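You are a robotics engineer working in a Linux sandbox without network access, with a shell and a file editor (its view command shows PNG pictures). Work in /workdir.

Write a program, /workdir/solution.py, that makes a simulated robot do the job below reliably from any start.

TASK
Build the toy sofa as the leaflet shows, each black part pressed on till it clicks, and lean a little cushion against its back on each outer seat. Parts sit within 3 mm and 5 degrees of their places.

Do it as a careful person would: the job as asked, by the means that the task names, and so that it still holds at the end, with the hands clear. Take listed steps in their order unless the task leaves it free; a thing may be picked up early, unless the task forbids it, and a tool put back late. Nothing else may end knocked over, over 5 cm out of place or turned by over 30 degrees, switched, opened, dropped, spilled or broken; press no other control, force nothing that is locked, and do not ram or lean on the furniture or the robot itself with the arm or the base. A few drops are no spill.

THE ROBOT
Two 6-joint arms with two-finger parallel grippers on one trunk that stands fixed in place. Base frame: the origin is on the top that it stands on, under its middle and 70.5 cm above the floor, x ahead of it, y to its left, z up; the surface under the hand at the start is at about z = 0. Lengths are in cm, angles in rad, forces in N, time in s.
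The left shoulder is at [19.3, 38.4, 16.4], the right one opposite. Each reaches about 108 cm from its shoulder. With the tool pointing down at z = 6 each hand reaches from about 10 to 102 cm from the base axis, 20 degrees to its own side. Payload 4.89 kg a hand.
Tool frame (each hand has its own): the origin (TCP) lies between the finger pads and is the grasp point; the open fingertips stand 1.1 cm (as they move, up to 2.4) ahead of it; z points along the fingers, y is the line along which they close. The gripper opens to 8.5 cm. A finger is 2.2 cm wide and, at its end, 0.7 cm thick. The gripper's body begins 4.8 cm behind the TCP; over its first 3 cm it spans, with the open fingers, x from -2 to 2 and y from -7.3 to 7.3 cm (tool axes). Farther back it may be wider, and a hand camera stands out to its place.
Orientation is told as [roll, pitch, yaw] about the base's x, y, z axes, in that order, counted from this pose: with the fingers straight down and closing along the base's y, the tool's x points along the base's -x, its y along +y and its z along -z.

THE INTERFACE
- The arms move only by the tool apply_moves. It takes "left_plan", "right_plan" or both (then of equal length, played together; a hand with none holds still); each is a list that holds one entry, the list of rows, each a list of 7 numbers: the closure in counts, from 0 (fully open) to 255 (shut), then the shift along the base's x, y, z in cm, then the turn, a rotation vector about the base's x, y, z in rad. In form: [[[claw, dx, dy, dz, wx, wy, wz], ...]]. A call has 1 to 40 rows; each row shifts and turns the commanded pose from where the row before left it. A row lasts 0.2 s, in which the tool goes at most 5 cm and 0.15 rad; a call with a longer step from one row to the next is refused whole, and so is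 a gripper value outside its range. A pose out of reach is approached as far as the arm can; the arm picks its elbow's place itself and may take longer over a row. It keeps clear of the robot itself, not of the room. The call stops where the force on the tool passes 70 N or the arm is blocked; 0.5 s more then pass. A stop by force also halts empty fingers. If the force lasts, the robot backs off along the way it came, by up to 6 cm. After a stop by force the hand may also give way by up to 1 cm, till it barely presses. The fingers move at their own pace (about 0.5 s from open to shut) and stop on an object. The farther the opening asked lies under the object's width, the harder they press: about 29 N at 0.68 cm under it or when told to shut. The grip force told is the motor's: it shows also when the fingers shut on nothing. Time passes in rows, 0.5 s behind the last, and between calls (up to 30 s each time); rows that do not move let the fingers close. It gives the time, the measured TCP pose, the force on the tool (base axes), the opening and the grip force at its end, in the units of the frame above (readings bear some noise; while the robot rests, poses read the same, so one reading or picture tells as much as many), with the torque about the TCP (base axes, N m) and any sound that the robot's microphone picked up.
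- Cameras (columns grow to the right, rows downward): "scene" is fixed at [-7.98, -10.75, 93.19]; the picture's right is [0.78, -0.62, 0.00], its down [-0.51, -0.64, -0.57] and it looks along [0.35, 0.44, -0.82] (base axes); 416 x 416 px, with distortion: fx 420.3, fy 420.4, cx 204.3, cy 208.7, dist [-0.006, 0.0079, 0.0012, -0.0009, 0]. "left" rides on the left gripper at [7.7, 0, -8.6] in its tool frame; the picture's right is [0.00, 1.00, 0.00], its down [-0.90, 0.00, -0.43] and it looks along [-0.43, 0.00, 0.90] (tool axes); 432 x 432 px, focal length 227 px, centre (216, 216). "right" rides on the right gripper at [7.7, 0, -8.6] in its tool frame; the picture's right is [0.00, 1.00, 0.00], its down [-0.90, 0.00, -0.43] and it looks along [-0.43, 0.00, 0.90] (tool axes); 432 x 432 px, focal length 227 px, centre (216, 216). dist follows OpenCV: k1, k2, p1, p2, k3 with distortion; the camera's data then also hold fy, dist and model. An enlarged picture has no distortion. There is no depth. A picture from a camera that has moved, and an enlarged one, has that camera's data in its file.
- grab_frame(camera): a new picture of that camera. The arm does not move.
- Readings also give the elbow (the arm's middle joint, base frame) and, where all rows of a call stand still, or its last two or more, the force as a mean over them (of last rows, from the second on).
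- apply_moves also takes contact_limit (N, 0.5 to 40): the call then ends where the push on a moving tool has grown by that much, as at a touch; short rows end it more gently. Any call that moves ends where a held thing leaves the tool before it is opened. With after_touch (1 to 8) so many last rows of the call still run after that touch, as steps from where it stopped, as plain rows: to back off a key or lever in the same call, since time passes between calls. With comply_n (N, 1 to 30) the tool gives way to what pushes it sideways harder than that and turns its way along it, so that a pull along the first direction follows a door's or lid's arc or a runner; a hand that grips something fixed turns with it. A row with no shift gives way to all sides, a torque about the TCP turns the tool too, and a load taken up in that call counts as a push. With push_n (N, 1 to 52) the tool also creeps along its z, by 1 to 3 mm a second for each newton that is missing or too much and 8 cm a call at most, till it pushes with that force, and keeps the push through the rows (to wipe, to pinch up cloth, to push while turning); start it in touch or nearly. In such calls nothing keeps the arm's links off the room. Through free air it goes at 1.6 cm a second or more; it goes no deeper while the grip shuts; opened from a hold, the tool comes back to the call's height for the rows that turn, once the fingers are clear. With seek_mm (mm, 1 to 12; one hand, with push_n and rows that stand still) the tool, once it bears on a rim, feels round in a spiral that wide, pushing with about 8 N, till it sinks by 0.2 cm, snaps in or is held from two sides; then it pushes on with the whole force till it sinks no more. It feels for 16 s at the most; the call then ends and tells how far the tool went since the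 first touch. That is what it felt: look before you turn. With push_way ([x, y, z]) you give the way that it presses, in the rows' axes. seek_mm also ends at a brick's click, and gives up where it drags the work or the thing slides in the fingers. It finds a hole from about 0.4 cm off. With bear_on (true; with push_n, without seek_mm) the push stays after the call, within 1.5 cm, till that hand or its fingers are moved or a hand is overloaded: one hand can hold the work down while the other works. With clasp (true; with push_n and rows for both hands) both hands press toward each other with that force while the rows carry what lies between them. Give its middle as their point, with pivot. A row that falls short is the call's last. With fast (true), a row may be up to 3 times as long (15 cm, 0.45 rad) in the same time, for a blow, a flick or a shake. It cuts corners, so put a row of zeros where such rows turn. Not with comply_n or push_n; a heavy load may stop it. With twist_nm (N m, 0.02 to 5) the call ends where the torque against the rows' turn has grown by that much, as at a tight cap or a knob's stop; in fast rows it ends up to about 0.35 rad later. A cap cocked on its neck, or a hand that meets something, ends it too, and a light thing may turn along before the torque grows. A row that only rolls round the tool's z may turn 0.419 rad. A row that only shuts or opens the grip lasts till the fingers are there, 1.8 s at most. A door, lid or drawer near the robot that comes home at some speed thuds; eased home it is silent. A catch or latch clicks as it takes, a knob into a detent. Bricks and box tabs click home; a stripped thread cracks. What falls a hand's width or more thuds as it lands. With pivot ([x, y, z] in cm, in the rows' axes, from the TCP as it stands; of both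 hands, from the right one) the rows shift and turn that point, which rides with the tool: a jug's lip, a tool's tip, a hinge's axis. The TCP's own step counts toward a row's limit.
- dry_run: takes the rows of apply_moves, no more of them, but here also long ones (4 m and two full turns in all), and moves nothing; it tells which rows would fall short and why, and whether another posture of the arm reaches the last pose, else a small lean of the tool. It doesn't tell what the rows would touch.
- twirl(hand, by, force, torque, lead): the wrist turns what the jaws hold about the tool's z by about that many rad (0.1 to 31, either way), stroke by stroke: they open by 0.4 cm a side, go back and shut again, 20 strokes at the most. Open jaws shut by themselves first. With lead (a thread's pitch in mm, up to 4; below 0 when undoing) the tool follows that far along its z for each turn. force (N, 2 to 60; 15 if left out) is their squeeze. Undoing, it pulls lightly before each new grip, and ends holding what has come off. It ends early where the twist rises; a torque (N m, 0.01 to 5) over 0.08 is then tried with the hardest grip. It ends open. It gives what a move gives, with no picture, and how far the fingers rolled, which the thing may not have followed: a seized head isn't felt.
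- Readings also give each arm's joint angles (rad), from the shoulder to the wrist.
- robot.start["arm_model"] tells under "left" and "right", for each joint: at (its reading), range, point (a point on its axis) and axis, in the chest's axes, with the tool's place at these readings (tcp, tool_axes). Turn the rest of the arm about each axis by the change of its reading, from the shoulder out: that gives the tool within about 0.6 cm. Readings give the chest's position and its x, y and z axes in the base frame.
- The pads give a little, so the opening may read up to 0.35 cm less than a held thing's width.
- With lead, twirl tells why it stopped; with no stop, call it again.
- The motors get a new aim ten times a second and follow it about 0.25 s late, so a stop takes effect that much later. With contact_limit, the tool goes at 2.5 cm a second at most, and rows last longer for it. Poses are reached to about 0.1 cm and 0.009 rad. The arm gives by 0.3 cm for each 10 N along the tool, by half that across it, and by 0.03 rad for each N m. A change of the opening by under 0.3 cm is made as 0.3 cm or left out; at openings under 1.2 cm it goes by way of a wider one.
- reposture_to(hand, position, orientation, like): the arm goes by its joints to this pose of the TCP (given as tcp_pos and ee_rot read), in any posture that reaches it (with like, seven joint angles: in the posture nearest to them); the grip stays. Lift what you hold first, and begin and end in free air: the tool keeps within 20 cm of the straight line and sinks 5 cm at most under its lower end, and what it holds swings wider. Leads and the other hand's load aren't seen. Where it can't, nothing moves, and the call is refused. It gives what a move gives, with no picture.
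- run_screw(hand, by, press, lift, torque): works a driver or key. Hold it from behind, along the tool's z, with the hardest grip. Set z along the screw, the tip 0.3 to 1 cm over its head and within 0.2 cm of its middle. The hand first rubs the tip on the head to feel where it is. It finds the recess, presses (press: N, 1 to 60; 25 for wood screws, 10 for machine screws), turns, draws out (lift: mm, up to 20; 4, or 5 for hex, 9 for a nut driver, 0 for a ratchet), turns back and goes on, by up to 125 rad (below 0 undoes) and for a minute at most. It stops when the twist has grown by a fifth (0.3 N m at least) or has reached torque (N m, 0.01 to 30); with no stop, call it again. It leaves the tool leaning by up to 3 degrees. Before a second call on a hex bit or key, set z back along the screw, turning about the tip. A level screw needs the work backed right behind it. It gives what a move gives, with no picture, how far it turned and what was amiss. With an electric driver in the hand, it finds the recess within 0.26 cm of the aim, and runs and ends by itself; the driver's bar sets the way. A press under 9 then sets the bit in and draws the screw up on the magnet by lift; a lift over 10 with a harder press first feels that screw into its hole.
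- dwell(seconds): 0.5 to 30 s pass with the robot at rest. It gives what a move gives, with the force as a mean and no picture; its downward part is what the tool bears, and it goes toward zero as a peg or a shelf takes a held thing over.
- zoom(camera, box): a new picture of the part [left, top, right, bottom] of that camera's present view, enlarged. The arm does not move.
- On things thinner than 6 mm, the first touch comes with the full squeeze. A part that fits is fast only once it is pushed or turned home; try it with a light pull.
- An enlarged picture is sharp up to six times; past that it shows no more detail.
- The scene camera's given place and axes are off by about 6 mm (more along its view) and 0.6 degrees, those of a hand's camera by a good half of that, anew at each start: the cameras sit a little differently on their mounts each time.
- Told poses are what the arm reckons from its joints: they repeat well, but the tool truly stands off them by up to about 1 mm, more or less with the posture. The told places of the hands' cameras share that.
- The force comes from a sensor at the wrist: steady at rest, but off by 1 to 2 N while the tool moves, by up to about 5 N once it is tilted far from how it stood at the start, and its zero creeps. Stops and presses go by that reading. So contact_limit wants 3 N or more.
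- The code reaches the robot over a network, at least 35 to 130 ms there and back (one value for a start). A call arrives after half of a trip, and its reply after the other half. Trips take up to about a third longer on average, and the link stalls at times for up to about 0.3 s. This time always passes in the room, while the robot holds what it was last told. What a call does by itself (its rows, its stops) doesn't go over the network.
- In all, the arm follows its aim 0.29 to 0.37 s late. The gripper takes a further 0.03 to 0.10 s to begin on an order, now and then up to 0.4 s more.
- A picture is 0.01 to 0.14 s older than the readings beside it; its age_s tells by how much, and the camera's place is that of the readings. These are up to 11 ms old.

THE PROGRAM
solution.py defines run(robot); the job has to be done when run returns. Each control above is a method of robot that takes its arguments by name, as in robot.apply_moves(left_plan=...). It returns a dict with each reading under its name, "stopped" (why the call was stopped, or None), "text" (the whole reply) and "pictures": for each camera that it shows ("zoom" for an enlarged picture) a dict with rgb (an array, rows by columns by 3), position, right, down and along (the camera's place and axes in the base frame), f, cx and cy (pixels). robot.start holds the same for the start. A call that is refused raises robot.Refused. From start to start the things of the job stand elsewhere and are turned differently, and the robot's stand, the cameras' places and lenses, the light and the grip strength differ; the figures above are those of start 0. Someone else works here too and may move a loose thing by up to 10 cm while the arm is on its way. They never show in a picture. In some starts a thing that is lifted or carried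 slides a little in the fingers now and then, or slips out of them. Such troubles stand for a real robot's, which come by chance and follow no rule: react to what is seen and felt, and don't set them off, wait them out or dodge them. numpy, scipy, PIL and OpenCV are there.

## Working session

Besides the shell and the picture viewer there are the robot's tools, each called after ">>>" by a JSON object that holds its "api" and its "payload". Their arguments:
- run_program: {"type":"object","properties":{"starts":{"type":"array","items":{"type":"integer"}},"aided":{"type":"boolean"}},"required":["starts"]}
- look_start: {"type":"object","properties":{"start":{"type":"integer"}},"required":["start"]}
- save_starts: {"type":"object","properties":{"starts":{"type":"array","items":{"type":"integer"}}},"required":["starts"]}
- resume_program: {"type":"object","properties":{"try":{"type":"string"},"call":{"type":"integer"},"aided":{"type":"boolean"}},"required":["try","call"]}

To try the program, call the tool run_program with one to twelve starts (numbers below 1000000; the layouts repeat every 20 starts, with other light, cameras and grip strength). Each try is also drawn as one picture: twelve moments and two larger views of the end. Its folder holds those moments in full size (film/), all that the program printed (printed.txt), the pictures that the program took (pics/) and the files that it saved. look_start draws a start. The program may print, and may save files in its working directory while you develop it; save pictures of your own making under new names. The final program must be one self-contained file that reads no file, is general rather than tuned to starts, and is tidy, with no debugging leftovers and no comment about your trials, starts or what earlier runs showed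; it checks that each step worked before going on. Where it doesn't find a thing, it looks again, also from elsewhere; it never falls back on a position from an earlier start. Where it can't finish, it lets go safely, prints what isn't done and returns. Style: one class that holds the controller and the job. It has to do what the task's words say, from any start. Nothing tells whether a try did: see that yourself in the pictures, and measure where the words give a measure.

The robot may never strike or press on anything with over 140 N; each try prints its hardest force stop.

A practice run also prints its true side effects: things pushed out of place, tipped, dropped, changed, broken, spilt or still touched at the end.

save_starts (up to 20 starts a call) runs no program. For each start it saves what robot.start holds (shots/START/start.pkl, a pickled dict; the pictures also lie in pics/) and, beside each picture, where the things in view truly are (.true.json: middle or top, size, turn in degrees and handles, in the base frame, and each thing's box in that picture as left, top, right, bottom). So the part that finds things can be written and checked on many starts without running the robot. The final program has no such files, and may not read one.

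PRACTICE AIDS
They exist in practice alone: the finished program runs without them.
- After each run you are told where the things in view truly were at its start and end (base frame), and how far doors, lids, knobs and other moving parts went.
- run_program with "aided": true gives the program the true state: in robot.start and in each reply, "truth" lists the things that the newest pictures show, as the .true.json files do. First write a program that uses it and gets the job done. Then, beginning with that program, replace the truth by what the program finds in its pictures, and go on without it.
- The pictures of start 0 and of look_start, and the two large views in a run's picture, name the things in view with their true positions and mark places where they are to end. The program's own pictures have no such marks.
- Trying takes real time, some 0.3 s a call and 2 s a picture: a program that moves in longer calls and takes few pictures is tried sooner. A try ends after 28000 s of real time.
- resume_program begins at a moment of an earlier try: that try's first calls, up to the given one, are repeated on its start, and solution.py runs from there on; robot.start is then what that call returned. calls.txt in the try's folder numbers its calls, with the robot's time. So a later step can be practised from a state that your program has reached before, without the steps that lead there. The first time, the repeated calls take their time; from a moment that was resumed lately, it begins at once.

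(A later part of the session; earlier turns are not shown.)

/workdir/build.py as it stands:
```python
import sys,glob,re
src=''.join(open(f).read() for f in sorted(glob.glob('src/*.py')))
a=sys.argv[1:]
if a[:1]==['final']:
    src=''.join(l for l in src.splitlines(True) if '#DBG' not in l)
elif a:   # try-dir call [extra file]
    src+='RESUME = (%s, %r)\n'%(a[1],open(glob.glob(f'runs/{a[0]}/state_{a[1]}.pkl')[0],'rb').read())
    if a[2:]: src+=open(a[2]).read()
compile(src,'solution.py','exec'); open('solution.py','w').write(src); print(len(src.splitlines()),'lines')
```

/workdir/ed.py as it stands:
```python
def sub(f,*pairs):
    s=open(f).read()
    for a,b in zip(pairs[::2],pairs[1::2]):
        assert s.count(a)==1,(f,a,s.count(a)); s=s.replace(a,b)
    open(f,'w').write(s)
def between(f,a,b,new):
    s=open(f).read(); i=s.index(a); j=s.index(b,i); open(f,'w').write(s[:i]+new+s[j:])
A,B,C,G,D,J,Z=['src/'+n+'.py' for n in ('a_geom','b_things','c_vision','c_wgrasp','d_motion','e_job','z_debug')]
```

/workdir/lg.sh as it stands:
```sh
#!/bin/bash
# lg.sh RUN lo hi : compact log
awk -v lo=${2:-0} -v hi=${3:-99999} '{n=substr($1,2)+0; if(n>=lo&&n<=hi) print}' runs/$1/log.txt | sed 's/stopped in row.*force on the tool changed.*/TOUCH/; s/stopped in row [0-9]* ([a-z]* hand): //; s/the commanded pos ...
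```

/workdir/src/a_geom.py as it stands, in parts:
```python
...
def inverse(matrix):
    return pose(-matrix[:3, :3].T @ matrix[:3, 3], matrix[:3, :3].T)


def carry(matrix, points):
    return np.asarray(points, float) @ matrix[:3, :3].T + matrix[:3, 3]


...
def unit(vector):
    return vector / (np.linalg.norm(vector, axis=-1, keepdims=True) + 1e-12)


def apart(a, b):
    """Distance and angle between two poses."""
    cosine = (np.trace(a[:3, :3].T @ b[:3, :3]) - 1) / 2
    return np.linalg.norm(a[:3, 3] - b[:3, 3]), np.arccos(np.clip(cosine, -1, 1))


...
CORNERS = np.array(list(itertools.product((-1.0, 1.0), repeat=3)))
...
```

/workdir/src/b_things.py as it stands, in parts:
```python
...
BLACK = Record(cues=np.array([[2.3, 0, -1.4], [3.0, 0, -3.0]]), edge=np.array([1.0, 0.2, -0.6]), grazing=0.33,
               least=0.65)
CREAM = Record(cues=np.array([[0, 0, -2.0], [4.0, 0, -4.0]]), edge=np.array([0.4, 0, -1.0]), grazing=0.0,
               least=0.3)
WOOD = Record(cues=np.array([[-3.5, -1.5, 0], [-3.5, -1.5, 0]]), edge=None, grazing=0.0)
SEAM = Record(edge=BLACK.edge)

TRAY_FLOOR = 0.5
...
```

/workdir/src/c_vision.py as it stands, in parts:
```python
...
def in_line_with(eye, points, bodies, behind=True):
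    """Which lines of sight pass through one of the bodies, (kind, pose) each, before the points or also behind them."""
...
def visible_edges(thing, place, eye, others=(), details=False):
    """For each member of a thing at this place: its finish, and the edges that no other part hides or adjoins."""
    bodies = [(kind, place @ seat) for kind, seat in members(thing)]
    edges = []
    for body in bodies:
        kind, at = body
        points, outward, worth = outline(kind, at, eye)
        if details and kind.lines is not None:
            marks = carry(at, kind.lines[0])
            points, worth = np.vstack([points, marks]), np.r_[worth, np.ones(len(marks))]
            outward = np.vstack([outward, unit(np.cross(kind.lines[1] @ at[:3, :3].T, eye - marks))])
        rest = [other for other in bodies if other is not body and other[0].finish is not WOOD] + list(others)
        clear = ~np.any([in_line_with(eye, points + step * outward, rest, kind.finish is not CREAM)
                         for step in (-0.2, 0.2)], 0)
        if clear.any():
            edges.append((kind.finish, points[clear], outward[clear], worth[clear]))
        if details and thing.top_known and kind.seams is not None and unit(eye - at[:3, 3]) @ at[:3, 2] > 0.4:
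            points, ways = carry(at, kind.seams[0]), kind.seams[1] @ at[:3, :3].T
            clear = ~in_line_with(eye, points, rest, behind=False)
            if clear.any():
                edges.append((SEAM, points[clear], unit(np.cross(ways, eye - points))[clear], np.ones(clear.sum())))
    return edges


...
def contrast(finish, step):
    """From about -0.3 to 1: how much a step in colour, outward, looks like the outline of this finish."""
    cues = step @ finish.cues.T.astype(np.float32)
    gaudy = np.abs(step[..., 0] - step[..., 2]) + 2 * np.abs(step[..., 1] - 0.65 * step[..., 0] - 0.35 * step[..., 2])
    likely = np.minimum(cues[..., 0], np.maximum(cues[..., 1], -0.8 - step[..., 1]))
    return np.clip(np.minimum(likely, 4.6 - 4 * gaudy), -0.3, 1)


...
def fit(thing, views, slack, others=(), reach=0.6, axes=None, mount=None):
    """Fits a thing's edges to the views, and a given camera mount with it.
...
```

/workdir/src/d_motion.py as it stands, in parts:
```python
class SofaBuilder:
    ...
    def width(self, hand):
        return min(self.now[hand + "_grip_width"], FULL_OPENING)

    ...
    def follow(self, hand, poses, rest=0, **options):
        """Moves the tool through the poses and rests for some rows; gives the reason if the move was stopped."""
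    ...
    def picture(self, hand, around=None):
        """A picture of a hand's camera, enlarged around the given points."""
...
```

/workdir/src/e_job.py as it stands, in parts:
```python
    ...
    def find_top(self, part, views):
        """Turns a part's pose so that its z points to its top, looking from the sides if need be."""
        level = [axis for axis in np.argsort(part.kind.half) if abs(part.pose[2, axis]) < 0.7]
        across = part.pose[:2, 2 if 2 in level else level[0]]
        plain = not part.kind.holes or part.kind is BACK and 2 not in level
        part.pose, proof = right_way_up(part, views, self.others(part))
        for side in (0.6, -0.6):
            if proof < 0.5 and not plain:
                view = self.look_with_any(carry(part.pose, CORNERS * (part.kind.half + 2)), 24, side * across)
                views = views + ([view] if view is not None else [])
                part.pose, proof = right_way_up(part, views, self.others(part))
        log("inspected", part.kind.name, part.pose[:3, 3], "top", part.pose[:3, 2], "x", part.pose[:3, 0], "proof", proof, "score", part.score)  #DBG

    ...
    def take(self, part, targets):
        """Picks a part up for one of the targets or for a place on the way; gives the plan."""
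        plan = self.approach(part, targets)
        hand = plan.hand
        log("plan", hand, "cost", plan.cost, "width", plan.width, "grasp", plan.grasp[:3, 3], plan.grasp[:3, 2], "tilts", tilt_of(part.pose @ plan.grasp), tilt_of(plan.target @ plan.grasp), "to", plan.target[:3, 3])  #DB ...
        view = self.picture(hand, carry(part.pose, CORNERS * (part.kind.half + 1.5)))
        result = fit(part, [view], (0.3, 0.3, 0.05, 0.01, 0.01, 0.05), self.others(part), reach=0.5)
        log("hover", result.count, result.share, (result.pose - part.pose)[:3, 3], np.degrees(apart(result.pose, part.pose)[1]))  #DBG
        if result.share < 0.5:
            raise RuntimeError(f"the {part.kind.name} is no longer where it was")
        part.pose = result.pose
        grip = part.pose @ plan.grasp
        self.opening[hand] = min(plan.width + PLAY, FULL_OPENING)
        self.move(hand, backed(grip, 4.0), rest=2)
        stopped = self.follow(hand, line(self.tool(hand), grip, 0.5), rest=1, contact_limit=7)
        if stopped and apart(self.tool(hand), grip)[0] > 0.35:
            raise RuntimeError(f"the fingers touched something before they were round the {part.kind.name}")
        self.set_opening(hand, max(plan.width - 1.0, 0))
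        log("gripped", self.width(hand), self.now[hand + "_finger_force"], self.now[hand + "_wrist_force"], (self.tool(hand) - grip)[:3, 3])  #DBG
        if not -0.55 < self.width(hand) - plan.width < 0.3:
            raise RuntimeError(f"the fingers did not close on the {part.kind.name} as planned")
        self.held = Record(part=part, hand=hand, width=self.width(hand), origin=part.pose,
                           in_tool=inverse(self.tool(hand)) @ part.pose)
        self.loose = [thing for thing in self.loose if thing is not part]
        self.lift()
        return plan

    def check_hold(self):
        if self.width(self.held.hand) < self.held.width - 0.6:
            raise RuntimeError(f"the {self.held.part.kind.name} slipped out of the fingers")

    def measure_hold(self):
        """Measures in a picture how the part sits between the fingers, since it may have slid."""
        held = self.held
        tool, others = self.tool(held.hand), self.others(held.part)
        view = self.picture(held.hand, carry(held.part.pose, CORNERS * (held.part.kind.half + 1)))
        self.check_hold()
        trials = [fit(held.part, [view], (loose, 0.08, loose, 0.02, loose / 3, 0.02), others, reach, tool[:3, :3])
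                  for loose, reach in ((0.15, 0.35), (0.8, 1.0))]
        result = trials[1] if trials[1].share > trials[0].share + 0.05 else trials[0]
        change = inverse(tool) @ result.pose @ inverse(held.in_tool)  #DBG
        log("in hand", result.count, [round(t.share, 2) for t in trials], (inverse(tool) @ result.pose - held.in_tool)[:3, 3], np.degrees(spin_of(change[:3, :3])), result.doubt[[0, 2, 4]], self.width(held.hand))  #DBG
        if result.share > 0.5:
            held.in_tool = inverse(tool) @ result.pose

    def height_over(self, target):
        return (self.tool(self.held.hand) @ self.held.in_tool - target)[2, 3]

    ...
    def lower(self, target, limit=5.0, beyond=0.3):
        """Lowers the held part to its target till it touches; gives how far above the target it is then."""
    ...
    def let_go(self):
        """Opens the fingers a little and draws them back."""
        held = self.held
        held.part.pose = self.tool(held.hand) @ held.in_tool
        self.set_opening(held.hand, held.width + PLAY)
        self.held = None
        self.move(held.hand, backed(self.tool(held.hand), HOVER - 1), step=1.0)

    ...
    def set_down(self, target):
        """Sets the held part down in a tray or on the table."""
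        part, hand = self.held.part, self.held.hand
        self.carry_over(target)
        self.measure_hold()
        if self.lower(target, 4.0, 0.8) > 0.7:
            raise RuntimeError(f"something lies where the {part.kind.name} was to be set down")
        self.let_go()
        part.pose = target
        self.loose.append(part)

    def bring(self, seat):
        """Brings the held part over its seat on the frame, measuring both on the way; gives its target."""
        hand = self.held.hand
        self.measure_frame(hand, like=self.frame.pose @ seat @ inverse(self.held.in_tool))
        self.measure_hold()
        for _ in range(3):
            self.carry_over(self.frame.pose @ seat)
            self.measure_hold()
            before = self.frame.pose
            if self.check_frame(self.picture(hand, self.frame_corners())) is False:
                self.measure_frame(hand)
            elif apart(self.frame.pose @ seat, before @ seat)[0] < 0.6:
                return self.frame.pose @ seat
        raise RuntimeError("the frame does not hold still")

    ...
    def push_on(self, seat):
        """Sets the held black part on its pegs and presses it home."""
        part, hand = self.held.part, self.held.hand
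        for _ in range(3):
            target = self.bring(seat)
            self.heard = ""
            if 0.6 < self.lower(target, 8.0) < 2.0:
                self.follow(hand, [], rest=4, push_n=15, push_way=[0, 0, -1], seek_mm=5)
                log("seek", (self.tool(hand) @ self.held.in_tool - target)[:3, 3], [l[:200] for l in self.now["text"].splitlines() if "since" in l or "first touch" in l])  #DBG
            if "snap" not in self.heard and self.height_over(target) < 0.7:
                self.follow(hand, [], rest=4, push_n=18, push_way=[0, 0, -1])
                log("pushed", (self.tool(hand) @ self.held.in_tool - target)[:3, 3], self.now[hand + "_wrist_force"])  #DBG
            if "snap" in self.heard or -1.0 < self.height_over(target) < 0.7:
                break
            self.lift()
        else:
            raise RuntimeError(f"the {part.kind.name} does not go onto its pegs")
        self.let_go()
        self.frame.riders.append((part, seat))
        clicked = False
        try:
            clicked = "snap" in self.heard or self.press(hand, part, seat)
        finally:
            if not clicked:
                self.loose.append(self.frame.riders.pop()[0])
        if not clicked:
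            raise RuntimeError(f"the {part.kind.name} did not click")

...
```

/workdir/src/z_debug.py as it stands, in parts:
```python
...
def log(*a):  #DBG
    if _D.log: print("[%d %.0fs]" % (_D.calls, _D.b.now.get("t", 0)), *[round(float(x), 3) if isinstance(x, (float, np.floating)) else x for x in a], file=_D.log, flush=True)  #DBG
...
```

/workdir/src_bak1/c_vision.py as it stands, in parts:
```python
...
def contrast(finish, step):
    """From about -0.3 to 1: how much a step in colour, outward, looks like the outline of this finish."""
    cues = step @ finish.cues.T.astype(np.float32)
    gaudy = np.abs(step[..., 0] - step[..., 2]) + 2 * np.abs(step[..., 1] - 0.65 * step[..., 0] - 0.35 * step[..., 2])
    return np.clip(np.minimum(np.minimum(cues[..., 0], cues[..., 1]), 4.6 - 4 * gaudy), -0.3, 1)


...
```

```bash
cd /workdir && cp -r src src_bak2 && python3 - <<'E'
exec(open('ed.py').read())
sub(B,'''SEAM = Record(edge=BLACK.edge)
''','''CREAM_ON_BLACK = Record(cues=np.array([[0, 0, -2.0], [0, -1.0, 0]]), edge=CREAM.edge)
SEAM = Record(edge=BLACK.edge)
''')
sub(C,'''        clear = ~np.any([in_line_with(eye, points + step * outward, rest, kind.finish is not CREAM)
                         for step in (-0.2, 0.2)], 0)
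        if clear.any():
            edges.append((kind.finish, points[clear], outward[clear], worth[clear]))
        if details and thing.top_known and kind.seams is not None and unit(eye - at[:3, 3]) @ at[:3, 2] > 0.4:
            points, ways = carry(at, kind.seams[0]), kind.seams[1] @ at[:3, :3].T
            clear = ~in_line_with(eye, points, rest, behind=False)
            if clear.any():
                edges.append((SEAM, points[clear], unit(np.cross(ways, eye - points))[clear], np.ones(clear.sum())))
    return edges
''','''        adjoined = in_line_with(eye, points - 0.2 * outward, rest) | in_line_with(eye, points + 0.2 * outward, rest)
        edges.append((kind.finish, points[~adjoined], outward[~adjoined], worth[~adjoined]))
        if kind.finish is CREAM and adjoined.any():
            before = adjoined & ~in_line_with(eye, points + 0.2 * outward, rest, behind=False)
            before &= ~in_line_with(eye, points - 0.2 * outward, rest, behind=False)
            edges.append((CREAM_ON_BLACK, points[before], outward[before], worth[before]))
        if details and thing.top_known and kind.seams is not None and unit(eye - at[:3, 3]) @ at[:3, 2] > 0.4:
            points, ways = carry(at, kind.seams[0]), kind.seams[1] @ at[:3, :3].T
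            clear = ~in_line_with(eye, points, rest, behind=False)
            edges.append((SEAM, points[clear], unit(np.cross(ways, eye - points))[clear], np.ones(clear.sum())))
    return [edge for edge in edges if len(edge[1])]
''',
'''    likely = np.minimum(cues[..., 0], np.maximum(cues[..., 1], -0.8 - step[..., 1]))
    return np.clip(np.minimum(likely, 4.6 - 4 * gaudy), -0.3, 1)
''','''    return np.clip(np.minimum(np.minimum(cues[..., 0], cues[..., 1]), 4.6 - 4 * gaudy), -0.3, 1)
''')
between(J,'    def measure_hold(self):','    def height_over','''    def measure_hold(self):
        """Measures in a picture how the part sits between the fingers, since it may have slid."""
        held = self.held
        tool, others = self.tool(held.hand), self.others(held.part)
        view = self.picture(held.hand, carry(held.part.pose, CORNERS * (held.part.kind.half + 1)))
        self.check_hold()
        held.part.pose = tool @ held.gripped
        firm, slid = (fit(held.part, [view], (x, 0.08, z, 0.01, pitch, 0.01), others, reach, tool[:3, :3])
                      for x, z, pitch, reach in ((0.15, 0.15, 0.012, 0.35), (0.8, 0.4, 0.025, 1.0)))
        if slid.share > max(firm.share + 0.15, 0.7):
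            held.in_tool = held.gripped = inverse(tool) @ slid.pose
        elif firm.share > 0.5:
            held.in_tool = inverse(tool) @ firm.pose
        log("in hand", firm.count, round(firm.share, 2), round(slid.share, 2), (held.in_tool - held.first)[:3, 3], np.degrees(apart(held.in_tool, held.first)[1]), self.width(held.hand))  #DBG

''')
sub(J,'''        self.held = Record(part=part, hand=hand, width=self.width(hand), origin=part.pose,
                           in_tool=inverse(self.tool(hand)) @ part.pose)
''','''        in_tool = inverse(self.tool(hand)) @ part.pose
        self.held = Record(part=part, hand=hand, width=self.width(hand), origin=part.pose, gripped=in_tool,
                           in_tool=in_tool)
        self.held.first = in_tool  #DBG
''','''        log("inspected", part.kind.name''','''        part.top_known = proof >= 0.5
        log("inspected", part.kind.name''')
between(J,'''        for _ in range(3):
            target = self.bring(seat)
            self.heard = ""''','''        self.let_go()
        self.frame.riders.append((part, seat))
        clicked = False''','''        target = self.bring(seat)
        self.heard = ""
        if 0.6 < self.lower(target, 8.0) < 2.0:
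            self.follow(hand, [], rest=4, push_n=15, push_way=[0, 0, -1], seek_mm=5)
            log("seek", (self.tool(hand) @ self.held.in_tool - target)[:3, 3], [l[:200] for l in self.now["text"].splitlines() if "since" in l or "first touch" in l])  #DBG
        if "snap" not in self.heard and self.height_over(target) < 0.7:
            self.follow(hand, [], rest=4, push_n=18, push_way=[0, 0, -1])
            log("pushed", (self.tool(hand) @ self.held.in_tool - target)[:3, 3], self.now[hand + "_wrist_force"])  #DBG
        if "snap" not in self.heard and not -1.0 < self.height_over(target) < 0.7:
            raise RuntimeError(f"the {part.kind.name} does not go onto its pegs")
''')
E
cat t10.py; python3 build.py
```

```text
exec(open('dev.py').read())
mounts=pickle.load(open('data/mounts.pkl','rb')); _D.log=None
def report(b,T,region=None):
    out=[]; used=[]
    for t in T:
        if t.kind.finish is WOOD or (region is not None and np.abs(t.pose[:2,3]-region).max()>2): continue
        c=[x for x in b.loose if np.linalg.norm(x.pose[:2,3]-t.pose[:2,3])<1.2 and x.kind is t.kind]
        if not c: out.append('MISS-%s(%.0f,%.0f)'%(t.kind.name[:2],*t.pose[:2,3])); continue
        used.append(c[0]); out.append('%s%.2f/%.2f'%(t.kind.name[:2],c[0].score,np.linalg.norm(c[0].pose[:3,3]-t.pose[:3,3])))
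    out+=['FALSE-%s(%.0f,%.0f)%.2f'%(x.kind.name[:2],*x.pose[:2,3],x.score) for x in b.loose if not any(x is u for u in used) and (region is None or np.abs(x.pose[:2,3]-region).max()<2)]
    return out
for n in map(int,sys.argv[1:]):
    V,T=load(n,mounts[n]); b=offline(n); trays=b.trays; b.trays=[]; b.loose=[]; S=[v for v in V if v.tag=='survey']
    for off,reach in ((-22,(20,15)),(29,(22,21))):
        b.take_stock(S,np.array([31 if off<0 else 22,b.frame.pose[1,3]+off,1.]),np.array(reach)+4)
    print(n,'S',*report(b,T),flush=True); b.trays=trays; o=[]
    for t in T:
        if t.kind.finish is WOOD: continue
        vs=[v for v in V if v.tag!='survey' and np.linalg.norm(np.array(v.tag[1][:2])-t.pose[:2,3])<.5]
        vs.sort(key=lambda v:-unit(v.pose[:3,3]-t.pose[:3,3])[2])
        if not vs: continue
        b.loose=[]; b.take_stock(vs[:1],t.pose[:3,3],np.array([6,6]),.5); o+=report(b,T,t.pose[:2,3])
    print(n,'C',*o,flush=True)
1703 lines
```

>>> {"api": "run_program", "payload": {"starts": [5,6,7,8,9,10]}}

```text
start 5: the program ran to its end; ended at 560 s after 332 calls; force stops 0; side effects: none; picture: runs/015_start5/film.png
truly, at the start (base frame, cm): toy sofa frame middle [31.8, 6.9, 1.8], turned -102.0 degrees; toy cushion middle [47.5, -13.5, 2.8], turned -90.0 degrees; toy cushion middle [47.5, -20.9, 2.8], turned -90.0 degrees; toy sofa seat middle [23.4, -18.6, 1.5], turned -86.0 degrees; toy sofa seat middle [32.1, -15.8, 1.5], turned -89.0 degrees; toy sofa seat middle [40.8, -18.6, 1.5], turned -92.0 degrees; toy sofa arm middle [24.7, 44.1, 1.6], turned 104.0 degrees; toy sofa arm middle [16.8, 15.4, 1.1], turned 77.0 degrees; toy sofa back middle [34.7, 34.5, 4.2], turned -88.0 degrees; toy head roll middle [27.6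, 37.2, 1.7], turned -16.0 degrees; toy sofa leaflet middle [65.4, -3.4, 13.3], turned -86.0 degrees; red plush dog middle [71.7, 50.6, 10.3]; grey plush raccoon middle [71.9, 32.6, 9.0]; green and orange spiky ball middle [57.9, 36.9, 5.9], turned 11.0 degrees; pink and blue spiky ball middle [53.5, 46.9, 5.9], turned 13.0 degrees; teal fish ball middle [47.8, 38.4, 5.2], turned -90.0 degrees
truly, at the end (base frame, cm): toy sofa frame middle [31.8, 6.7, 1.8], turned -102.0 degrees; toy cushion middle [32.1, 0.9, 6.7], turned -102.0 degrees; toy cushion middle [34.4, 12.1, 6.7], turned -102.0 degrees; toy sofa seat middle [31.2, 6.8, 3.4], turned -12.0 degrees; toy sofa seat middle [32.4, 12.5, 3.4], turned -102.0 degrees; toy sofa seat middle [30.0, 1.1, 3.4], turned 79.0 degrees; toy sofa arm middle [32.8, 16.6, 4.7], turned -102.0 degrees; toy sofa arm middle [28.7, -2.9, 4.7], turned 78.0 degrees; toy sofa back middle [35.2, 5.9, 6.1], turned -102.0 degrees; toy head roll middle [35.2, 5.9, 10.2], turned -102.0 degrees
truly, parts that move: left birch drawer slides from 0 (shut) to 304 (open) mm: 0 at the start, 0 to 0 on the way, 0 at the end; top grey drawer slides from 0 (shut) to 296 (open) mm: 0 at the start, 0 to 0 on the way, 0 at the end; middle grey drawer slides from 0 (shut) to 296 (open) mm: 0 at the start, 0 to 0 on the way, 0 at the end
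Trying the right seat anew: the fingers touched something before they were round the seat.
The sofa is built.

start 6: the program ran to its end; ended at 604 s after 353 calls; force stops 0; side effects: none; picture: runs/015_start6/film.png
truly, at the start (base frame, cm): toy sofa frame middle [36.8, 2.7, 1.8], turned -35.0 degrees; toy cushion middle [47.5, -18.5, 2.8], turned -90.0 degrees; toy cushion middle [47.5, -25.9, 2.8], turned -90.0 degrees; toy sofa seat middle [23.8, -24.6, 1.5], turned -96.0 degrees; toy sofa seat middle [32.8, -18.8, 1.5], turned -11.0 degrees; toy sofa seat middle [40.8, -23.6, 1.5], turned -92.0 degrees; toy sofa arm middle [25.5, 37.4, 2.8], turned -80.0 degrees; toy sofa back middle [34.5, 29.3, 4.2], turned -88.0 degrees; toy sofa leaflet middle [62.4, -8.5, 13.3], turned -90.0 degrees; red plush dog middle [71.7, 45.6, 10.3]; grey plush raccoon middle [71.9, 27.6, 9.0]; green and orange spiky ball middle [57.9, 31.9, 5.9], turned 11.0 degrees; pink and blue spiky ball middle [53.5, 41.9, 5.9], turned 13.0 degrees; teal fish ball middle [47.8, 33.4, 5.2], turned -90.0 degrees; yellow stacking ring middle [50.0, -37.5, 6.1], turned -90.0 degrees; clear scalloped dish middle [53.1, 35.8, 1.5], turned -90.0 degrees
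truly, at the end (base frame, cm): toy sofa frame middle [36.6, 2.7, 1.8], turned -36.0 degrees; toy cushion middle [42.1, 0.5, 6.7], turned -36.0 degrees; toy cushion middle [32.9, 7.2, 6.7], turned -36.0 degrees; toy sofa seat middle [36.3, 2.2, 3.4], turned 54.0 degrees; toy sofa seat middle [31.6, 5.6, 3.4], turned -36.0 degrees; toy sofa seat middle [41.0, -1.2, 3.4], turned 145.0 degrees; toy sofa arm middle [44.0, -4.0, 4.7], turned 144.0 degrees; toy sofa arm middle [27.9, 7.6, 4.7], turned 145.0 degrees; toy sofa back middle [38.7, 5.6, 6.1], turned -36.0 degrees; toy head roll middle [38.7, 5.6, 10.2], turned -36.0 degrees
truly, parts that move: left birch drawer slides from 0 (shut) to 304 (open) mm: 0 at the start, 0 to 0 on the way, 0 at the end; top grey drawer slides from 0 (shut) to 296 (open) mm: 0 at the start, 0 to 0 on the way, 0 at the end
Trying the left cushion anew: the fingers touched something before they were round the cushion.
Trying the left cushion anew: the fingers touched something before they were round the cushion.
Trying the left cushion anew: the fingers touched something before they were round the cushion.
The sofa is built.

start 7: the program ran to its end; ended at 691 s after 353 calls; force stops 0; side effects: none; picture: runs/015_start7/film.png
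truly, at the start (base frame, cm): toy sofa frame middle [32.1, 42.7, 1.8], turned 2.0 degrees; toy cushion middle [41.3, 24.8, 2.8], turned -85.0 degrees; toy cushion middle [42.0, 17.4, 2.8], turned -85.0 degrees; toy sofa seat middle [17.8, 17.5, 1.5], turned -81.0 degrees; toy sofa seat middle [26.2, 21.1, 1.5], turned -84.0 degrees; toy sofa seat middle [35.1, 19.1, 1.5], turned -87.0 degrees; toy sofa arm middle [19.6, 80.6, 2.8], turned -79.0 degrees; toy sofa arm middle [9.4, 58.4, 1.1], turned 156.0 degrees; toy sofa back middle [28.6, 72.6, 4.2], turned -87.0 degrees; toy head roll middle [22.2, 71.7, 1.7], turned 45.0 degrees; yellow stacking ring middle [45.0, 2.5, 6.1], turned -90.0 degrees; orange stacking ring middle [45.0, 2.5, 4.3], turned -90.0 degrees; red stacking ring middle [45.0, 2.5, 2.5], turned -90.0 degrees; ring stacker middle [45.0, 2.5, 7.2], turned -90.0 degrees; shape sorter lid middle [41.3, -16.5, 8.9], turned to -0.0 degrees (shut 0.0, open 115.0); pink and blue spiky ball middle [48.5, 81.9, 5.9], turned 13.0 degrees
truly, at the end (base frame, cm): toy sofa frame middle [31.2, 41.3, 1.8], turned -10.0 degrees; toy cushion middle [41.3, 24.8, 2.8], turned -85.0 degrees; toy cushion middle [42.0, 17.4, 2.8], turned -85.0 degrees; toy sofa seat middle [31.1, 40.7, 3.4], turned 170.0 degrees; toy sofa seat middle [36.8, 39.7, 3.4], turned -10.0 degrees; toy sofa seat middle [25.4, 41.7, 3.4], turned -10.0 degrees; toy sofa arm middle [40.8, 38.4, 4.7], turned 169.0 degrees; toy sofa back middle [31.8, 44.7, 6.1], turned -10.0 degrees; toy head roll middle [22.2, 71.7, 1.7], turned 45.0 degrees
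truly, parts that move: shape sorter lid turns from 0 (shut) to 115 (open) degrees: -0 at the start, -0 to -0 on the way, -0 at the end; left birch drawer slides from 0 (shut) to 304 (open) mm: 0 at the start, 0 to 0 on the way, 0 at the end; top grey drawer slides from 0 (shut) to 296 (open) mm: 0 at the start, 0 to 0 on the way, 0 at the end; middle grey drawer slides from 0 (shut) to 296 (open) mm: 0 at the start, 0 to 0 on the way, 0 at the end
Trying the left arm anew: the fingers did not close on the arm as planned.
Trying the left arm anew: the right hand was stopped: stopped in row 6 (right hand): the held thing left the tool; the commanded pose is now the measured one.
Trying the head roll anew: the left hand was stopped on its way: stopped in row 10 (left hand): the arm was blocked (upper arm on something outside); the commanded pose is now the measured one.
Trying the head roll anew: the left hand was stopped on its way: stopped in row 4 (left hand): the arm was blocked (upper arm on something outside); the commanded pose is now the measured one.
Trying the head roll anew: the left hand was stopped on its way: stopped in row 2 (left hand): the arm was blocked (upper arm on something outside); the commanded pose is now the measured one.
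Trying the head roll anew: the left hand was stopped on its way: stopped in row 2 (left hand): the arm was blocked (upper arm on something outside); the commanded pose is now the measured one.
Trying the head roll anew: the left hand was stopped on its way: stopped in row 6 (left hand): the arm was blocked (upper arm on something outside); the commanded pose is now the measured one.
Trying the head roll anew: the left hand was stopped on its way: stopped in row 3 (left hand): the arm was blocked (upper arm on something outside); the commanded pose is now the measured one.
Trying the head roll anew: the left hand was stopped on its way: stopped in row 9 (left hand): the arm was blocked (upper arm on something outside); the commanded pose is now the measured one.
Trying the head roll anew: the left hand was stopped on its way: stopped in row 6 (left hand): the arm was blocked (upper arm on something outside); the commanded pose is now the measured one.
Trying the head roll anew: the left hand was stopped on its way: stopped in row 3 (left hand): the arm was blocked (upper arm on something outside); the commanded pose is now the measured one.
Trying the head roll anew: the left hand was stopped on its way: stopped in row 12 (left hand): the arm was blocked (upper arm on something outside); the commanded pose is now the measured one.
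Not done: head roll, left cushion, right cushion.

start 8: the program ran to its end; ended at 1414 s after 636 calls; force stops 0; side effects: none; picture: runs/015_start8/film.png
truly, at the start (base frame, cm): toy sofa frame middle [27.4, 0.4, 1.8], turned -162.0 degrees; toy cushion middle [42.5, -18.5, 2.8], turned -90.0 degrees; toy cushion middle [42.5, -25.9, 2.8], turned -90.0 degrees; toy sofa seat middle [18.4, -23.6, 1.5], turned -86.0 degrees; toy sofa seat middle [27.1, -20.8, 1.5], turned -89.0 degrees; toy sofa seat middle [35.8, -23.6, 1.5], turned -92.0 degrees; toy sofa arm middle [24.9, 38.4, 1.6], turned 157.0 degrees; toy sofa arm middle [-1.8, 12.4, 1.1], turned -19.0 degrees; toy sofa back middle [30.5, 29.5, 4.2], turned -87.0 degrees; toy head roll middle [21.5, 29.1, 1.7], turned -73.0 degrees; red plush dog middle [66.7, 45.6, 10.3]; grey plush raccoon middle [66.9, 27.6, 9.0]; green and orange spiky ball middle [52.9, 31.9, 5.9], turned 11.0 degrees; toy sofa leaflet middle [60.8, -7.2, 13.3], turned -91.0 degrees; pink and blue spiky ball middle [48.5, 41.9, 5.9], turned 13.0 degrees; teal fish ball middle [42.8, 33.4, 5.2], turned -90.0 degrees
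truly, at the end (base frame, cm): toy sofa frame middle [27.4, 0.4, 1.8], turned -162.0 degrees; toy cushion middle [42.5, -18.5, 2.8], turned -90.0 degrees; toy cushion middle [42.5, -25.9, 2.8], turned -90.0 degrees; toy sofa seat middle [18.4, -23.6, 1.5], turned -86.0 degrees; toy sofa seat middle [27.1, -20.8, 1.5], turned -89.0 degrees; toy sofa seat middle [35.8, -23.6, 1.5], turned -92.0 degrees; toy sofa arm middle [24.9, 38.4, 1.6], turned 157.0 degrees; toy sofa arm middle [-1.8, 12.4, 1.1], turned -19.0 degrees; toy sofa back middle [30.5, 29.5, 4.2], turned -87.0 degrees; toy head roll middle [21.5, 29.1, 1.7], turned -73.0 degrees
Trying the left seat anew: the left hand was stopped on its way: stopped in row 19 (left hand): the arm was blocked; the commanded pose is now the measured one.
Trying the left seat anew: the left hand was stopped on its way: stopped in row 17 (left hand): the arm was blocked; the commanded pose is now the measured one.
Trying the left seat anew: the left hand was stopped on its way: stopped in row 17 (left hand): the arm was blocked (upper arm on something outside); the commanded pose is now the measured one.
Trying the left seat anew: the left hand was stopped on its way: stopped in row 17 (left hand): the arm was blocked; the commanded pose is now the measured one.
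Trying the left seat anew: the left hand was stopped on its way: stopped in row 17 (left hand): the arm was blocked; the commanded pose is now the measured one.
Trying the left seat anew: the left hand was stopped on its way: stopped in row 18 (left hand): the arm was blocked; the commanded pose is now the measured one.
Trying the left seat anew: the left hand was stopped on its way: stopped in row 17 (left hand): the arm was blocked; the commanded pose is now the measured one.
Trying the left seat anew: the left hand was stopped on its way: stopped in row 17 (left hand): the arm was blocked; the commanded pose is now the measured one.
Trying the left seat anew: the left hand was stopped on its way: stopped in row 18 (left hand): the arm was blocked; the commanded pose is now the measured one.
Trying the left seat anew: the left hand was stopped on its way: stopped in row 17 (left hand): the arm was blocked; the commanded pose is now the measured one.
Not done: left seat, right seat, middle seat, left arm, right arm, back, head roll, left cushion, right cushion.

start 9: the program ran to its end; ended at 574 s after 336 calls; force stops 0; side effects: none; picture: runs/015_start9/film.png
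truly, at the start (base frame, cm): toy sofa frame middle [31.9, 5.8, 1.8], turned 88.0 degrees; toy cushion middle [47.0, -11.5, 2.8], turned -87.0 degrees; toy cushion middle [47.4, -18.9, 2.8], turned -87.0 degrees; toy sofa seat middle [23.6, -20.6, 1.5], turned 179.0 degrees; toy sofa seat middle [31.7, -14.7, 1.5], turned -86.0 degrees; toy sofa seat middle [40.6, -17.0, 1.5], turned -89.0 degrees; toy sofa arm middle [22.1, 42.0, 1.6], turned 32.0 degrees; toy sofa arm middle [25.1, 26.0, 1.6], turned -95.0 degrees; toy sofa back middle [34.0, 34.4, 4.2], turned -82.0 degrees; toy head roll middle [25.1, 33.1, 1.7], turned -68.0 degrees; red plush dog middle [71.7, 50.6, 10.3]; pink and blue spiky ball middle [53.6, 46.9, 5.9], turned 13.0 degrees; green and orange spiky ball middle [57.9, 36.9, 5.9], turned 11.0 degrees; grey plush raccoon middle [72.0, 32.6, 9.0]; toy sofa leaflet middle [64.9, -1.3, 13.3], turned -87.0 degrees; teal fish ball middle [47.8, 38.4, 5.2], turned -90.0 degrees
truly, at the end (base frame, cm): toy sofa frame middle [31.6, 5.9, 1.8], turned 89.0 degrees; toy cushion middle [30.3, 11.7, 6.7], turned -91.0 degrees; toy cushion middle [30.1, 0.5, 6.7], turned 89.0 degrees; toy sofa seat middle [32.2, 5.9, 3.4], turned 178.0 degrees; toy sofa seat middle [32.1, 0.1, 3.4], turned -91.0 degrees; toy sofa seat middle [32.3, 11.7, 3.4], turned 88.0 degrees; toy sofa arm middle [32.6, -4.1, 4.7], turned -91.0 degrees; toy sofa arm middle [32.9, 15.8, 4.7], turned 89.0 degrees; toy sofa back middle [28.1, 5.9, 6.1], turned -91.0 degrees; toy head roll middle [28.1, 5.9, 10.2], turned -91.0 degrees
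The sofa is built.

start 10: the program ran to its end; ended at 553 s after 331 calls; force stops 0; side effects: none; picture: runs/015_start10/film.png
truly, at the start (base frame, cm): toy sofa frame middle [26.4, 3.0, 1.8], turned -169.0 degrees; toy cushion middle [42.3, -16.9, 2.8], turned -95.0 degrees; toy cushion middle [41.6, -24.2, 2.8], turned -95.0 degrees; toy sofa seat middle [17.8, -19.7, 1.5], turned -91.0 degrees; toy sofa seat middle [26.8, -17.7, 1.5], turned -94.0 degrees; toy sofa seat middle [35.2, -21.3, 1.5], turned -97.0 degrees; toy sofa arm middle [20.5, 19.7, 1.6], turned 32.0 degrees; toy sofa arm middle [12.5, 25.8, 2.3], turned 175.0 degrees; toy sofa back middle [28.0, 27.5, 4.2], turned -90.0 degrees; toy head roll middle [19.0, 27.5, 1.7], turned -76.0 degrees; grey plush raccoon middle [66.9, 27.6, 9.0]; red plush dog middle [66.7, 45.6, 10.3]; toy sofa leaflet middle [58.4, -8.1, 13.3], turned -92.0 degrees; green and orange spiky ball middle [52.9, 31.9, 5.9], turned 11.0 degrees; pink and blue spiky ball middle [48.5, 41.9, 5.9], turned 13.0 degrees; teal fish ball middle [42.8, 33.4, 5.2], turned -90.0 degrees
truly, at the end (base frame, cm): toy sofa frame middle [26.3, 2.8, 1.8], turned -169.0 degrees; toy cushion middle [21.0, 0.3, 6.7], turned 11.0 degrees; toy cushion middle [32.2, 2.4, 6.7], turned -169.0 degrees; toy sofa seat middle [26.2, 3.4, 3.4], turned -79.0 degrees; toy sofa seat middle [31.9, 4.5, 3.4], turned -79.0 degrees; toy sofa seat middle [20.5, 2.3, 3.4], turned 12.0 degrees; toy sofa arm middle [16.3, 2.0, 4.7], turned 11.0 degrees; toy sofa arm middle [35.9, 5.8, 4.7], turned 11.0 degrees; toy sofa back middle [27.0, -0.7, 6.1], turned -169.0 degrees; toy head roll middle [27.0, -0.7, 10.2], turned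 11.0 degrees
truly, parts that move: top grey drawer slides from 0 (shut) to 296 (open) mm: 0 at the start, 0 to 0 on the way, 0 at the end
Trying the middle seat anew: the left hand was stopped: stopped in row 6 (left hand): the held thing left the tool; the commanded pose is now the measured one.
The sofa is built.
```

```bash
cd /workdir && ./lg.sh 015_start8 50 130 210 | head -40; echo; ./lg.sh 015_start7 125 300 200 | grep -v stock | head -90
```

```text
[53 107s] stock [22. 29.43] ba2(30.4,29.5,3.8)0.87 cu2(42.5,-18.5,2.8)0.98 ar0(24.8,38.3,1.6)0.95 cu2(42.5,-25.9,2.8)0.97 se2(35.8,-23.6,1.5)0.94 he2(21.4,29.1,1.7)0.91 se2(18.4,-23.6,1.5)0.81 ar0(26.7,-21.3,1.
[53 107s] tray [(0.84, array([ 29.88, -22.26]), 0.0), (0.46, array([ 42.18, -22.26]), 0.0)]
[53 107s] tray [(0.6, array([25.4 , 29.23]), 93.60000000000001), (0.36, array([21.2 , 24.43]), 3.6)]
[53 107s] search for ['seat'] [ 4.29 26.2 2. ]
[58 139s] stock [ 4.29 26.2 ] ba2(30.4,29.5,3.8)0.87 ar0(-1.7,12.4,1.1)0.99 cu2(42.5,-18.5,2.8)0.98 ar0(24.8,38.3,1.6)0.95 cu2(42.5,-25.9,2.8)0.97 se2(35.8,-23.6,1.5)0.94 he2(21.4,29.1,1.7)0.91 se2(18.4,-23.6,1
[58 139s] search for ['seat'] [ 4.1 31.33 2. ]
[61 149s] stock [ 4.1 31.33] ba2(30.4,29.5,3.8)0.87 ar0(-1.7,12.4,1.1)0.99 cu2(42.5,-18.5,2.8)0.98 ar0(24.8,38.3,1.6)0.95 cu2(42.5,-25.9,2.8)0.97 se2(35.8,-23.6,1.5)0.94 he2(21.4,29.1,1.7)0.91 se2(18.4,-23.6,1.
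[61 149s] search for ['seat'] [12. 2.93 2. ]
[66 158s] stock [12. 2.93] ba2(30.4,29.5,3.8)0.87 ar0(-1.8,12.3,1.1)0.97 cu2(42.5,-18.5,2.8)0.98 ar0(24.8,38.3,1.6)0.95 cu2(42.5,-25.9,2.8)0.97 se2(35.8,-23.6,1.5)0.94 he2(21.4,29.1,1.7)0.91 se2(18.4,-23.6,1.5)
[66 158s] search for ['seat'] [-3. 31.18 2. ]
[66 158s] no look right [-3. 31.18 2. ]
[71 168s] stock [-3. 31.18] ba2(30.4,29.5,3.8)0.87 ar0(-1.8,12.3,1.1)0.97 cu2(42.5,-18.5,2.8)0.98 ar0(24.8,38.3,1.6)0.95 cu2(42.5,-25.9,2.8)0.97 se2(35.8,-23.6,1.5)0.94 he2(21.4,29.1,1.7)0.91 se2(18.4,-23.6,1.5
[71 168s] search for ['seat'] [15.5 39.43 2. ]
[71 168s] no look left [15.5 39.43 2. ]
[73 173s] no look right [15.5 39.43 2. ]
[73 173s] search for ['seat'] [-6. 8.43 2. ]
[76 178s] stock [-6. 8.43] ba2(30.4,29.5,3.8)0.87 ar0(-1.9,12.4,1.1)0.97 cu2(42.5,-18.5,2.8)0.98 ar0(24.8,38.3,1.6)0.95 cu2(42.5,-25.9,2.8)0.97 se2(35.8,-23.6,1.5)0.94 he2(21.4,29.1,1.7)0.91 se2(18.4,-23.6,1.5)
[76 178s] search for ['seat'] [11. -2.57 2. ]
[81 184s] stock [11. -2.57] ba2(30.4,29.5,3.8)0.87 cu2(42.5,-18.5,2.8)0.98 ar0(24.8,38.3,1.6)0.95 cu2(42.5,-25.9,2.8)0.97 ar0(-1.9,12.2,1.1)0.94 se2(35.8,-23.6,1.5)0.94 he2(21.4,29.1,1.7)0.91 se2(18.4,-23.6,1.5
[81 184s] search for ['seat'] [15.5 45.43 2. ]
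[83 188s] no look right [15.5 45.43 2. ]
[85 192s] no look left [15.5 45.43 2. ]
[85 192s] search for ['seat'] [-5. 44.43 2. ]
[87 197s] > the arm was blocked; e measured one None
[87 197s] MISHAP the left hand was stopped on its way: the arm was blocked; e measured one 
[96 210s] frame search [(0.92, array([27.6, 0.2])), (0.91, array([27. , 0.2]))]
[104 234s] stock [ 31. -21.8] ba2(30.4,29.5,3.8)0.87 ar0(24.8,38.3,1.6)0.95 ar0(-1.9,12.2,1.1)0.94 se2(35.7,-23.5,1.5)0.93 cu2(42.5,-18.3,2.8)0.92 he2(21.4,29.1,1.7)0.91 se2(18.4,-23.6,1.5)0.86 he2(-11.4,-2.2,1
[112 259s] stock [22. 29.2] ba2(30.4,29.6,3.8)0.83 ar0(-1.9,12.2,1.1)0.94 se2(35.7,-23.5,1.5)0.93 cu2(42.5,-18.3,2.8)0.92 se2(18.4,-23.6,1.5)0.86 he2(21.5,29.0,1.7)0.82 ar0(24.8,38.2,1.6)0.74 he2(-11.4,-2.2,1.2
[112 259s] tray [(0.79, array([ 29.98, -22.16]), 0.0), (0.5, array([ 25.48, -22.16]), 0.0)]
[112 259s] tray [(0.55, array([25.2 , 29.33]), 93.60000000000001), (0.34, array([25.5 , 26.03]), 93.60000000000001)]
[112 259s] search for ['seat'] [-2.11 21.52 2. ]
[115 291s] dry right [-1.59 20.63 37.55] right hand would fall short: row 20 (row 20: the arm would meet the other arm; short by 2.8 cm and 0.0 rad; another posture of the arm reaches the las
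[116 291s] dry right [-1.84 20.53 37.55] right hand would fall short: row 20 (row 20: the arm would meet the other arm; short by 3.0 cm and 0.0 rad; another posture of the arm reaches the las
[117 291s] dry right [-2.11 20.49 37.55] right hand would fall short: row 20 (row 20: the arm would meet the other arm; short by 2.6 cm and 0.0 rad; another posture of the arm reaches the las
[120 299s] stock [-2.11 21.52] ar0(-1.8,12.4,1.1)0.99 ba2(30.4,29.6,3.8)0.83 se2(35.7,-23.5,1.5)0.93 cu2(42.5,-18.3,2.8)0.92 se2(18.4,-23.6,1.5)0.86 he2(21.5,29.0,1.7)0.82 ar0(24.8,38.2,1.6)0.74 he2(-11.4,-2.2,
[120 299s] search for ['seat'] [ 8.75 33.95 2. ]
[122 302s] no look right [ 8.75 33.95 2. ]
[124 309s] no look left [ 8.75 33.95 2. ]
[124 309s] search for ['seat'] [-2.5 35.7 2. ]
[126 312s] no look right [-2.5 35.7 2. ]

[133 271s] inspected arm [ 9.36 58.28 1.1 ] top [-0.92 0.4 -0. ] x [ 0. -0. -1.] proof 0.86 score 0.955
[135 280s] plan left cost 8.092 width 4.6 grasp [-1.58 -0.42 0. ] [0.97 0.26 0. ] tilts 0.262 0.262 to [19.19 18.85 1.6 ]
[136 280s] hover 70.0 0.914 [-0.05 0.08 -0.03] 0.259
[139 285s] gripped 3.6 0.2 [-0.4, -0.8, 0.5] [0.07 0.17 0.43]
[139 285s] MISHAP the fingers did not close on the arm as planned 
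[140 288s] ===== left arm
[143 290s] search for ['arm'] [ 8. 58.4 2. ]
[152 303s] inspected arm [ 8.15 67.51 1.09] top [-0.89 0.46 -0. ] x [0. 0. 1.] proof 0.715 score 0.958
[154 309s] plan left cost 7.693 width 6.6 grasp [0.93 0. 0. ] [-1. 0. -0.] tilts 0.0 0.0 to [19.19 18.85 1.6 ]
[155 309s] hover 69.4 0.87 [ 0.03 0.11 -0.03] 0.176
[158 315s] gripped 6.6 26.5 [-0.5, -0.6, 2.3] [0.02 0.02 0.04]
[162 324s] in hand 24.2 0.42 0.97 [0.12 0.02 0.47] 0.432 6.6
[164 328s] lowered [0.01 0.03 0.01] [-0.4, -0.6, 0.6] TOUCH
[166 332s] ===== left arm
[172 342s] inspected arm [19.1 18.77 1.59] top [1. 0.01 0. ] x [ 0. 0. -1.] proof 1.0 score 0.899
[176 352s] plan right cost 5.297 width 6.6 grasp [-1.04 0. 1.81] [ 0.5 0. -0.87] tilts 1.047 0.524 to [42.18 41.8 4.7 ]
[177 352s] hover 70.8 0.969 [ 0.01 0.02 -0.02] 0.371
[180 357s] gripped 6.6 26.6 [2.6, 1.0, 1.6] [ 0. -0.06 0.03]
[181 359s] > the held thing left the tool; e measured one None
[181 359s] MISHAP the right hand was stopped: the held thing left the tool; e measured one 
[185 365s] check frame 312.0 0.91 [ 0.04 -0.01 -0. ] 0.32 [0.03 0.02 0. ]
[201 397s] tray [(0.66, array([29.06, 19.7 ]), 5.399999999999999), (0.5, array([26.66, 19.4 ]), 5.399999999999999)]
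[201 397s] tray [(0.71, array([23.72, 72.12]), 93.60000000000001), (0.47, array([23.72, 70.02]), 93.60000000000001)]
[201 397s] ===== left arm
[207 426s] inspected arm [19.71 18.67 1.59] top [ 1. -0.02 -0. ] x [-0. 0. -1.] proof 1.0 score 0.85
[211 435s] plan right cost 5.305 width 6.6 grasp [-1.04 0. 1.81] [ 0.5 0. -0.87] tilts 1.047 0.524 to [42.22 41.84 4.7 ]
[212 435s] hover 70.8 0.963 [ 0.09 0.02 -0.02] 0.648
[215 441s] gripped 6.6 26.2 [2.6, 0.1, 0.6] [-0.04 0.02 -0.04]
[219 448s] check frame 306.0 0.95 [ 0.03 -0.04 -0. ] 0.267 [0.03 0.01 0. ]
[220 448s] in hand 50.0 0.86 0.88 [ 0.08 -0.01 -0.09] 0.308 6.6
[223 451s] in hand 50.0 0.68 0.88 [ 0.25 0.04 -0.21] 0.455 6.6
[224 451s] check frame 124.0 0.98 [-0.05 0.01 -0. ] 0.21 [0.05 0.04 0.01]
[226 454s] lowered [0.02 0.06 1.26] [0.6, -0.7, -1.4] TOUCH
[227 461s] > it sank and bears again, or is held from two sides; snap
[227 461s] seek [-0.32 0.15 0.08] [' [-0.35, 0.1, -1.18]']
[229 465s] ===== right arm
[234 478s] inspected arm [19.7 80.58 2.8 ] top [0. 0. 1.] x [ 0.2 -0.98 0. ] proof 1.0 score 0.928
[235 478s] dry left [22.34 39.68 7.32] left hand would fall short: row 27 (row 27: the arm would meet the robot's body; short by 1.3 cm and 0.0 rad; no clear posture reaches the last pose f
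[237 482s] plan left cost 3.421 width 6.6 grasp [0.5 0. 1.86] [-0.26 0. -0.97] tilts 0.262 0.262 to [22.3 41.2 4.7]
[238 482s] hover 57.6 0.809 [-0.11 -0.1 -0.01] 0.274
[241 488s] gripped 6.6 27.6 [-0.5, -0.3, 0.9] [ 0.01 -0.04 0.06]
[245 495s] check frame 307.0 0.89 [-0.07 0.04 -0. ] 0.462 [0.03 0.02 0. ]
[246 495s] in hand 14.0 0.7 0.7 [-0.05 0.01 -0.04] 0.018 6.6
[249 498s] in hand 30.2 0.86 1.0 [-0.1 0.04 -0.03] 0.058 6.6
[250 498s] check frame 163.0 0.91 [ 0.04 0.02 -0. ] 0.126 [0.05 0.03 0.01]
[252 502s] > TOUCH
[252 502s] lowered [-0.03 -0.01 0.04] [0.4, -0.6, -2.2] TOUCH
[254 506s] ===== back
[257 510s] inspected back [28.66 72.52 3.8 ] top [-0. 0. 1.] x [ 0.05 -1. 0. ] proof 0.0 score 0.998
[259 514s] plan left cost 2.38 width 2.2 grasp [-0. 0. 2.07] [ 0. 0. -1.] tilts 0.0 0.0 to [32.08 46.12 5.7 ]
[260 514s] hover 94.6 0.863 [-0.02 -0.05 -0.01] 0.157
[263 520s] gripped 2.19 28.9 [-0.7, -1.4, 0.0] [-0.01 0.07 -0.04]
[267 526s] check frame 256.8 0.81 [-0.01 -0. -0. ] 0.234 [0.03 0.02 0. ]
[268 526s] in hand 45.0 0.89 0.89 [0.01 0.05 0.03] 0.218 2.19
[271 529s] in hand 21.2 0.91 0.91 [0.02 0.05 0.04] 0.253 2.19
[272 529s] check frame 120.0 0.98 [-0.05 -0.1 -0. ] 0.305 [0.03 0.03 0.01]
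[274 533s] lowered [0.11 0.04 0.94] [-0.2, -0.3, 0.5] TOUCH
[275 538s] > it sank and bears again, or is held from two sides; snap
[275 538s] seek [ 0.18 0.06 -0.1 ] [' [0.11, 0.02, -1.02]']
[277 542s] ===== head roll
[279 544s] > the arm was blocked (upper arm on something outside); ne
[279 544s] MISHAP the left hand was stopped on its way: the arm was blocked (upper arm on something outside); e measured one 
[279 544s] ===== head roll
[284 548s] > the arm was blocked (upper arm on something outside); one
[284 548s] MISHAP the left hand was stopped on its way: the arm was blocked (upper arm on something outside); e measured one 
[284 548s] ===== head roll
[286 550s] > the arm was blocked (upper arm on something outside); one
[286 550s] MISHAP the left hand was stopped on its way: the arm was blocked (upper arm on something outside); e measured one 
[288 552s] > the arm was blocked (upper arm on something outside); one
[288 552s] MISHAP the left hand was stopped on its way: the arm was blocked (upper arm on something outside); e measured one 
[291 556s] check frame 253.4 0.8 [-0.09 -0.08 -0.01] 1.797 [0.05 0.02 0. ]
```

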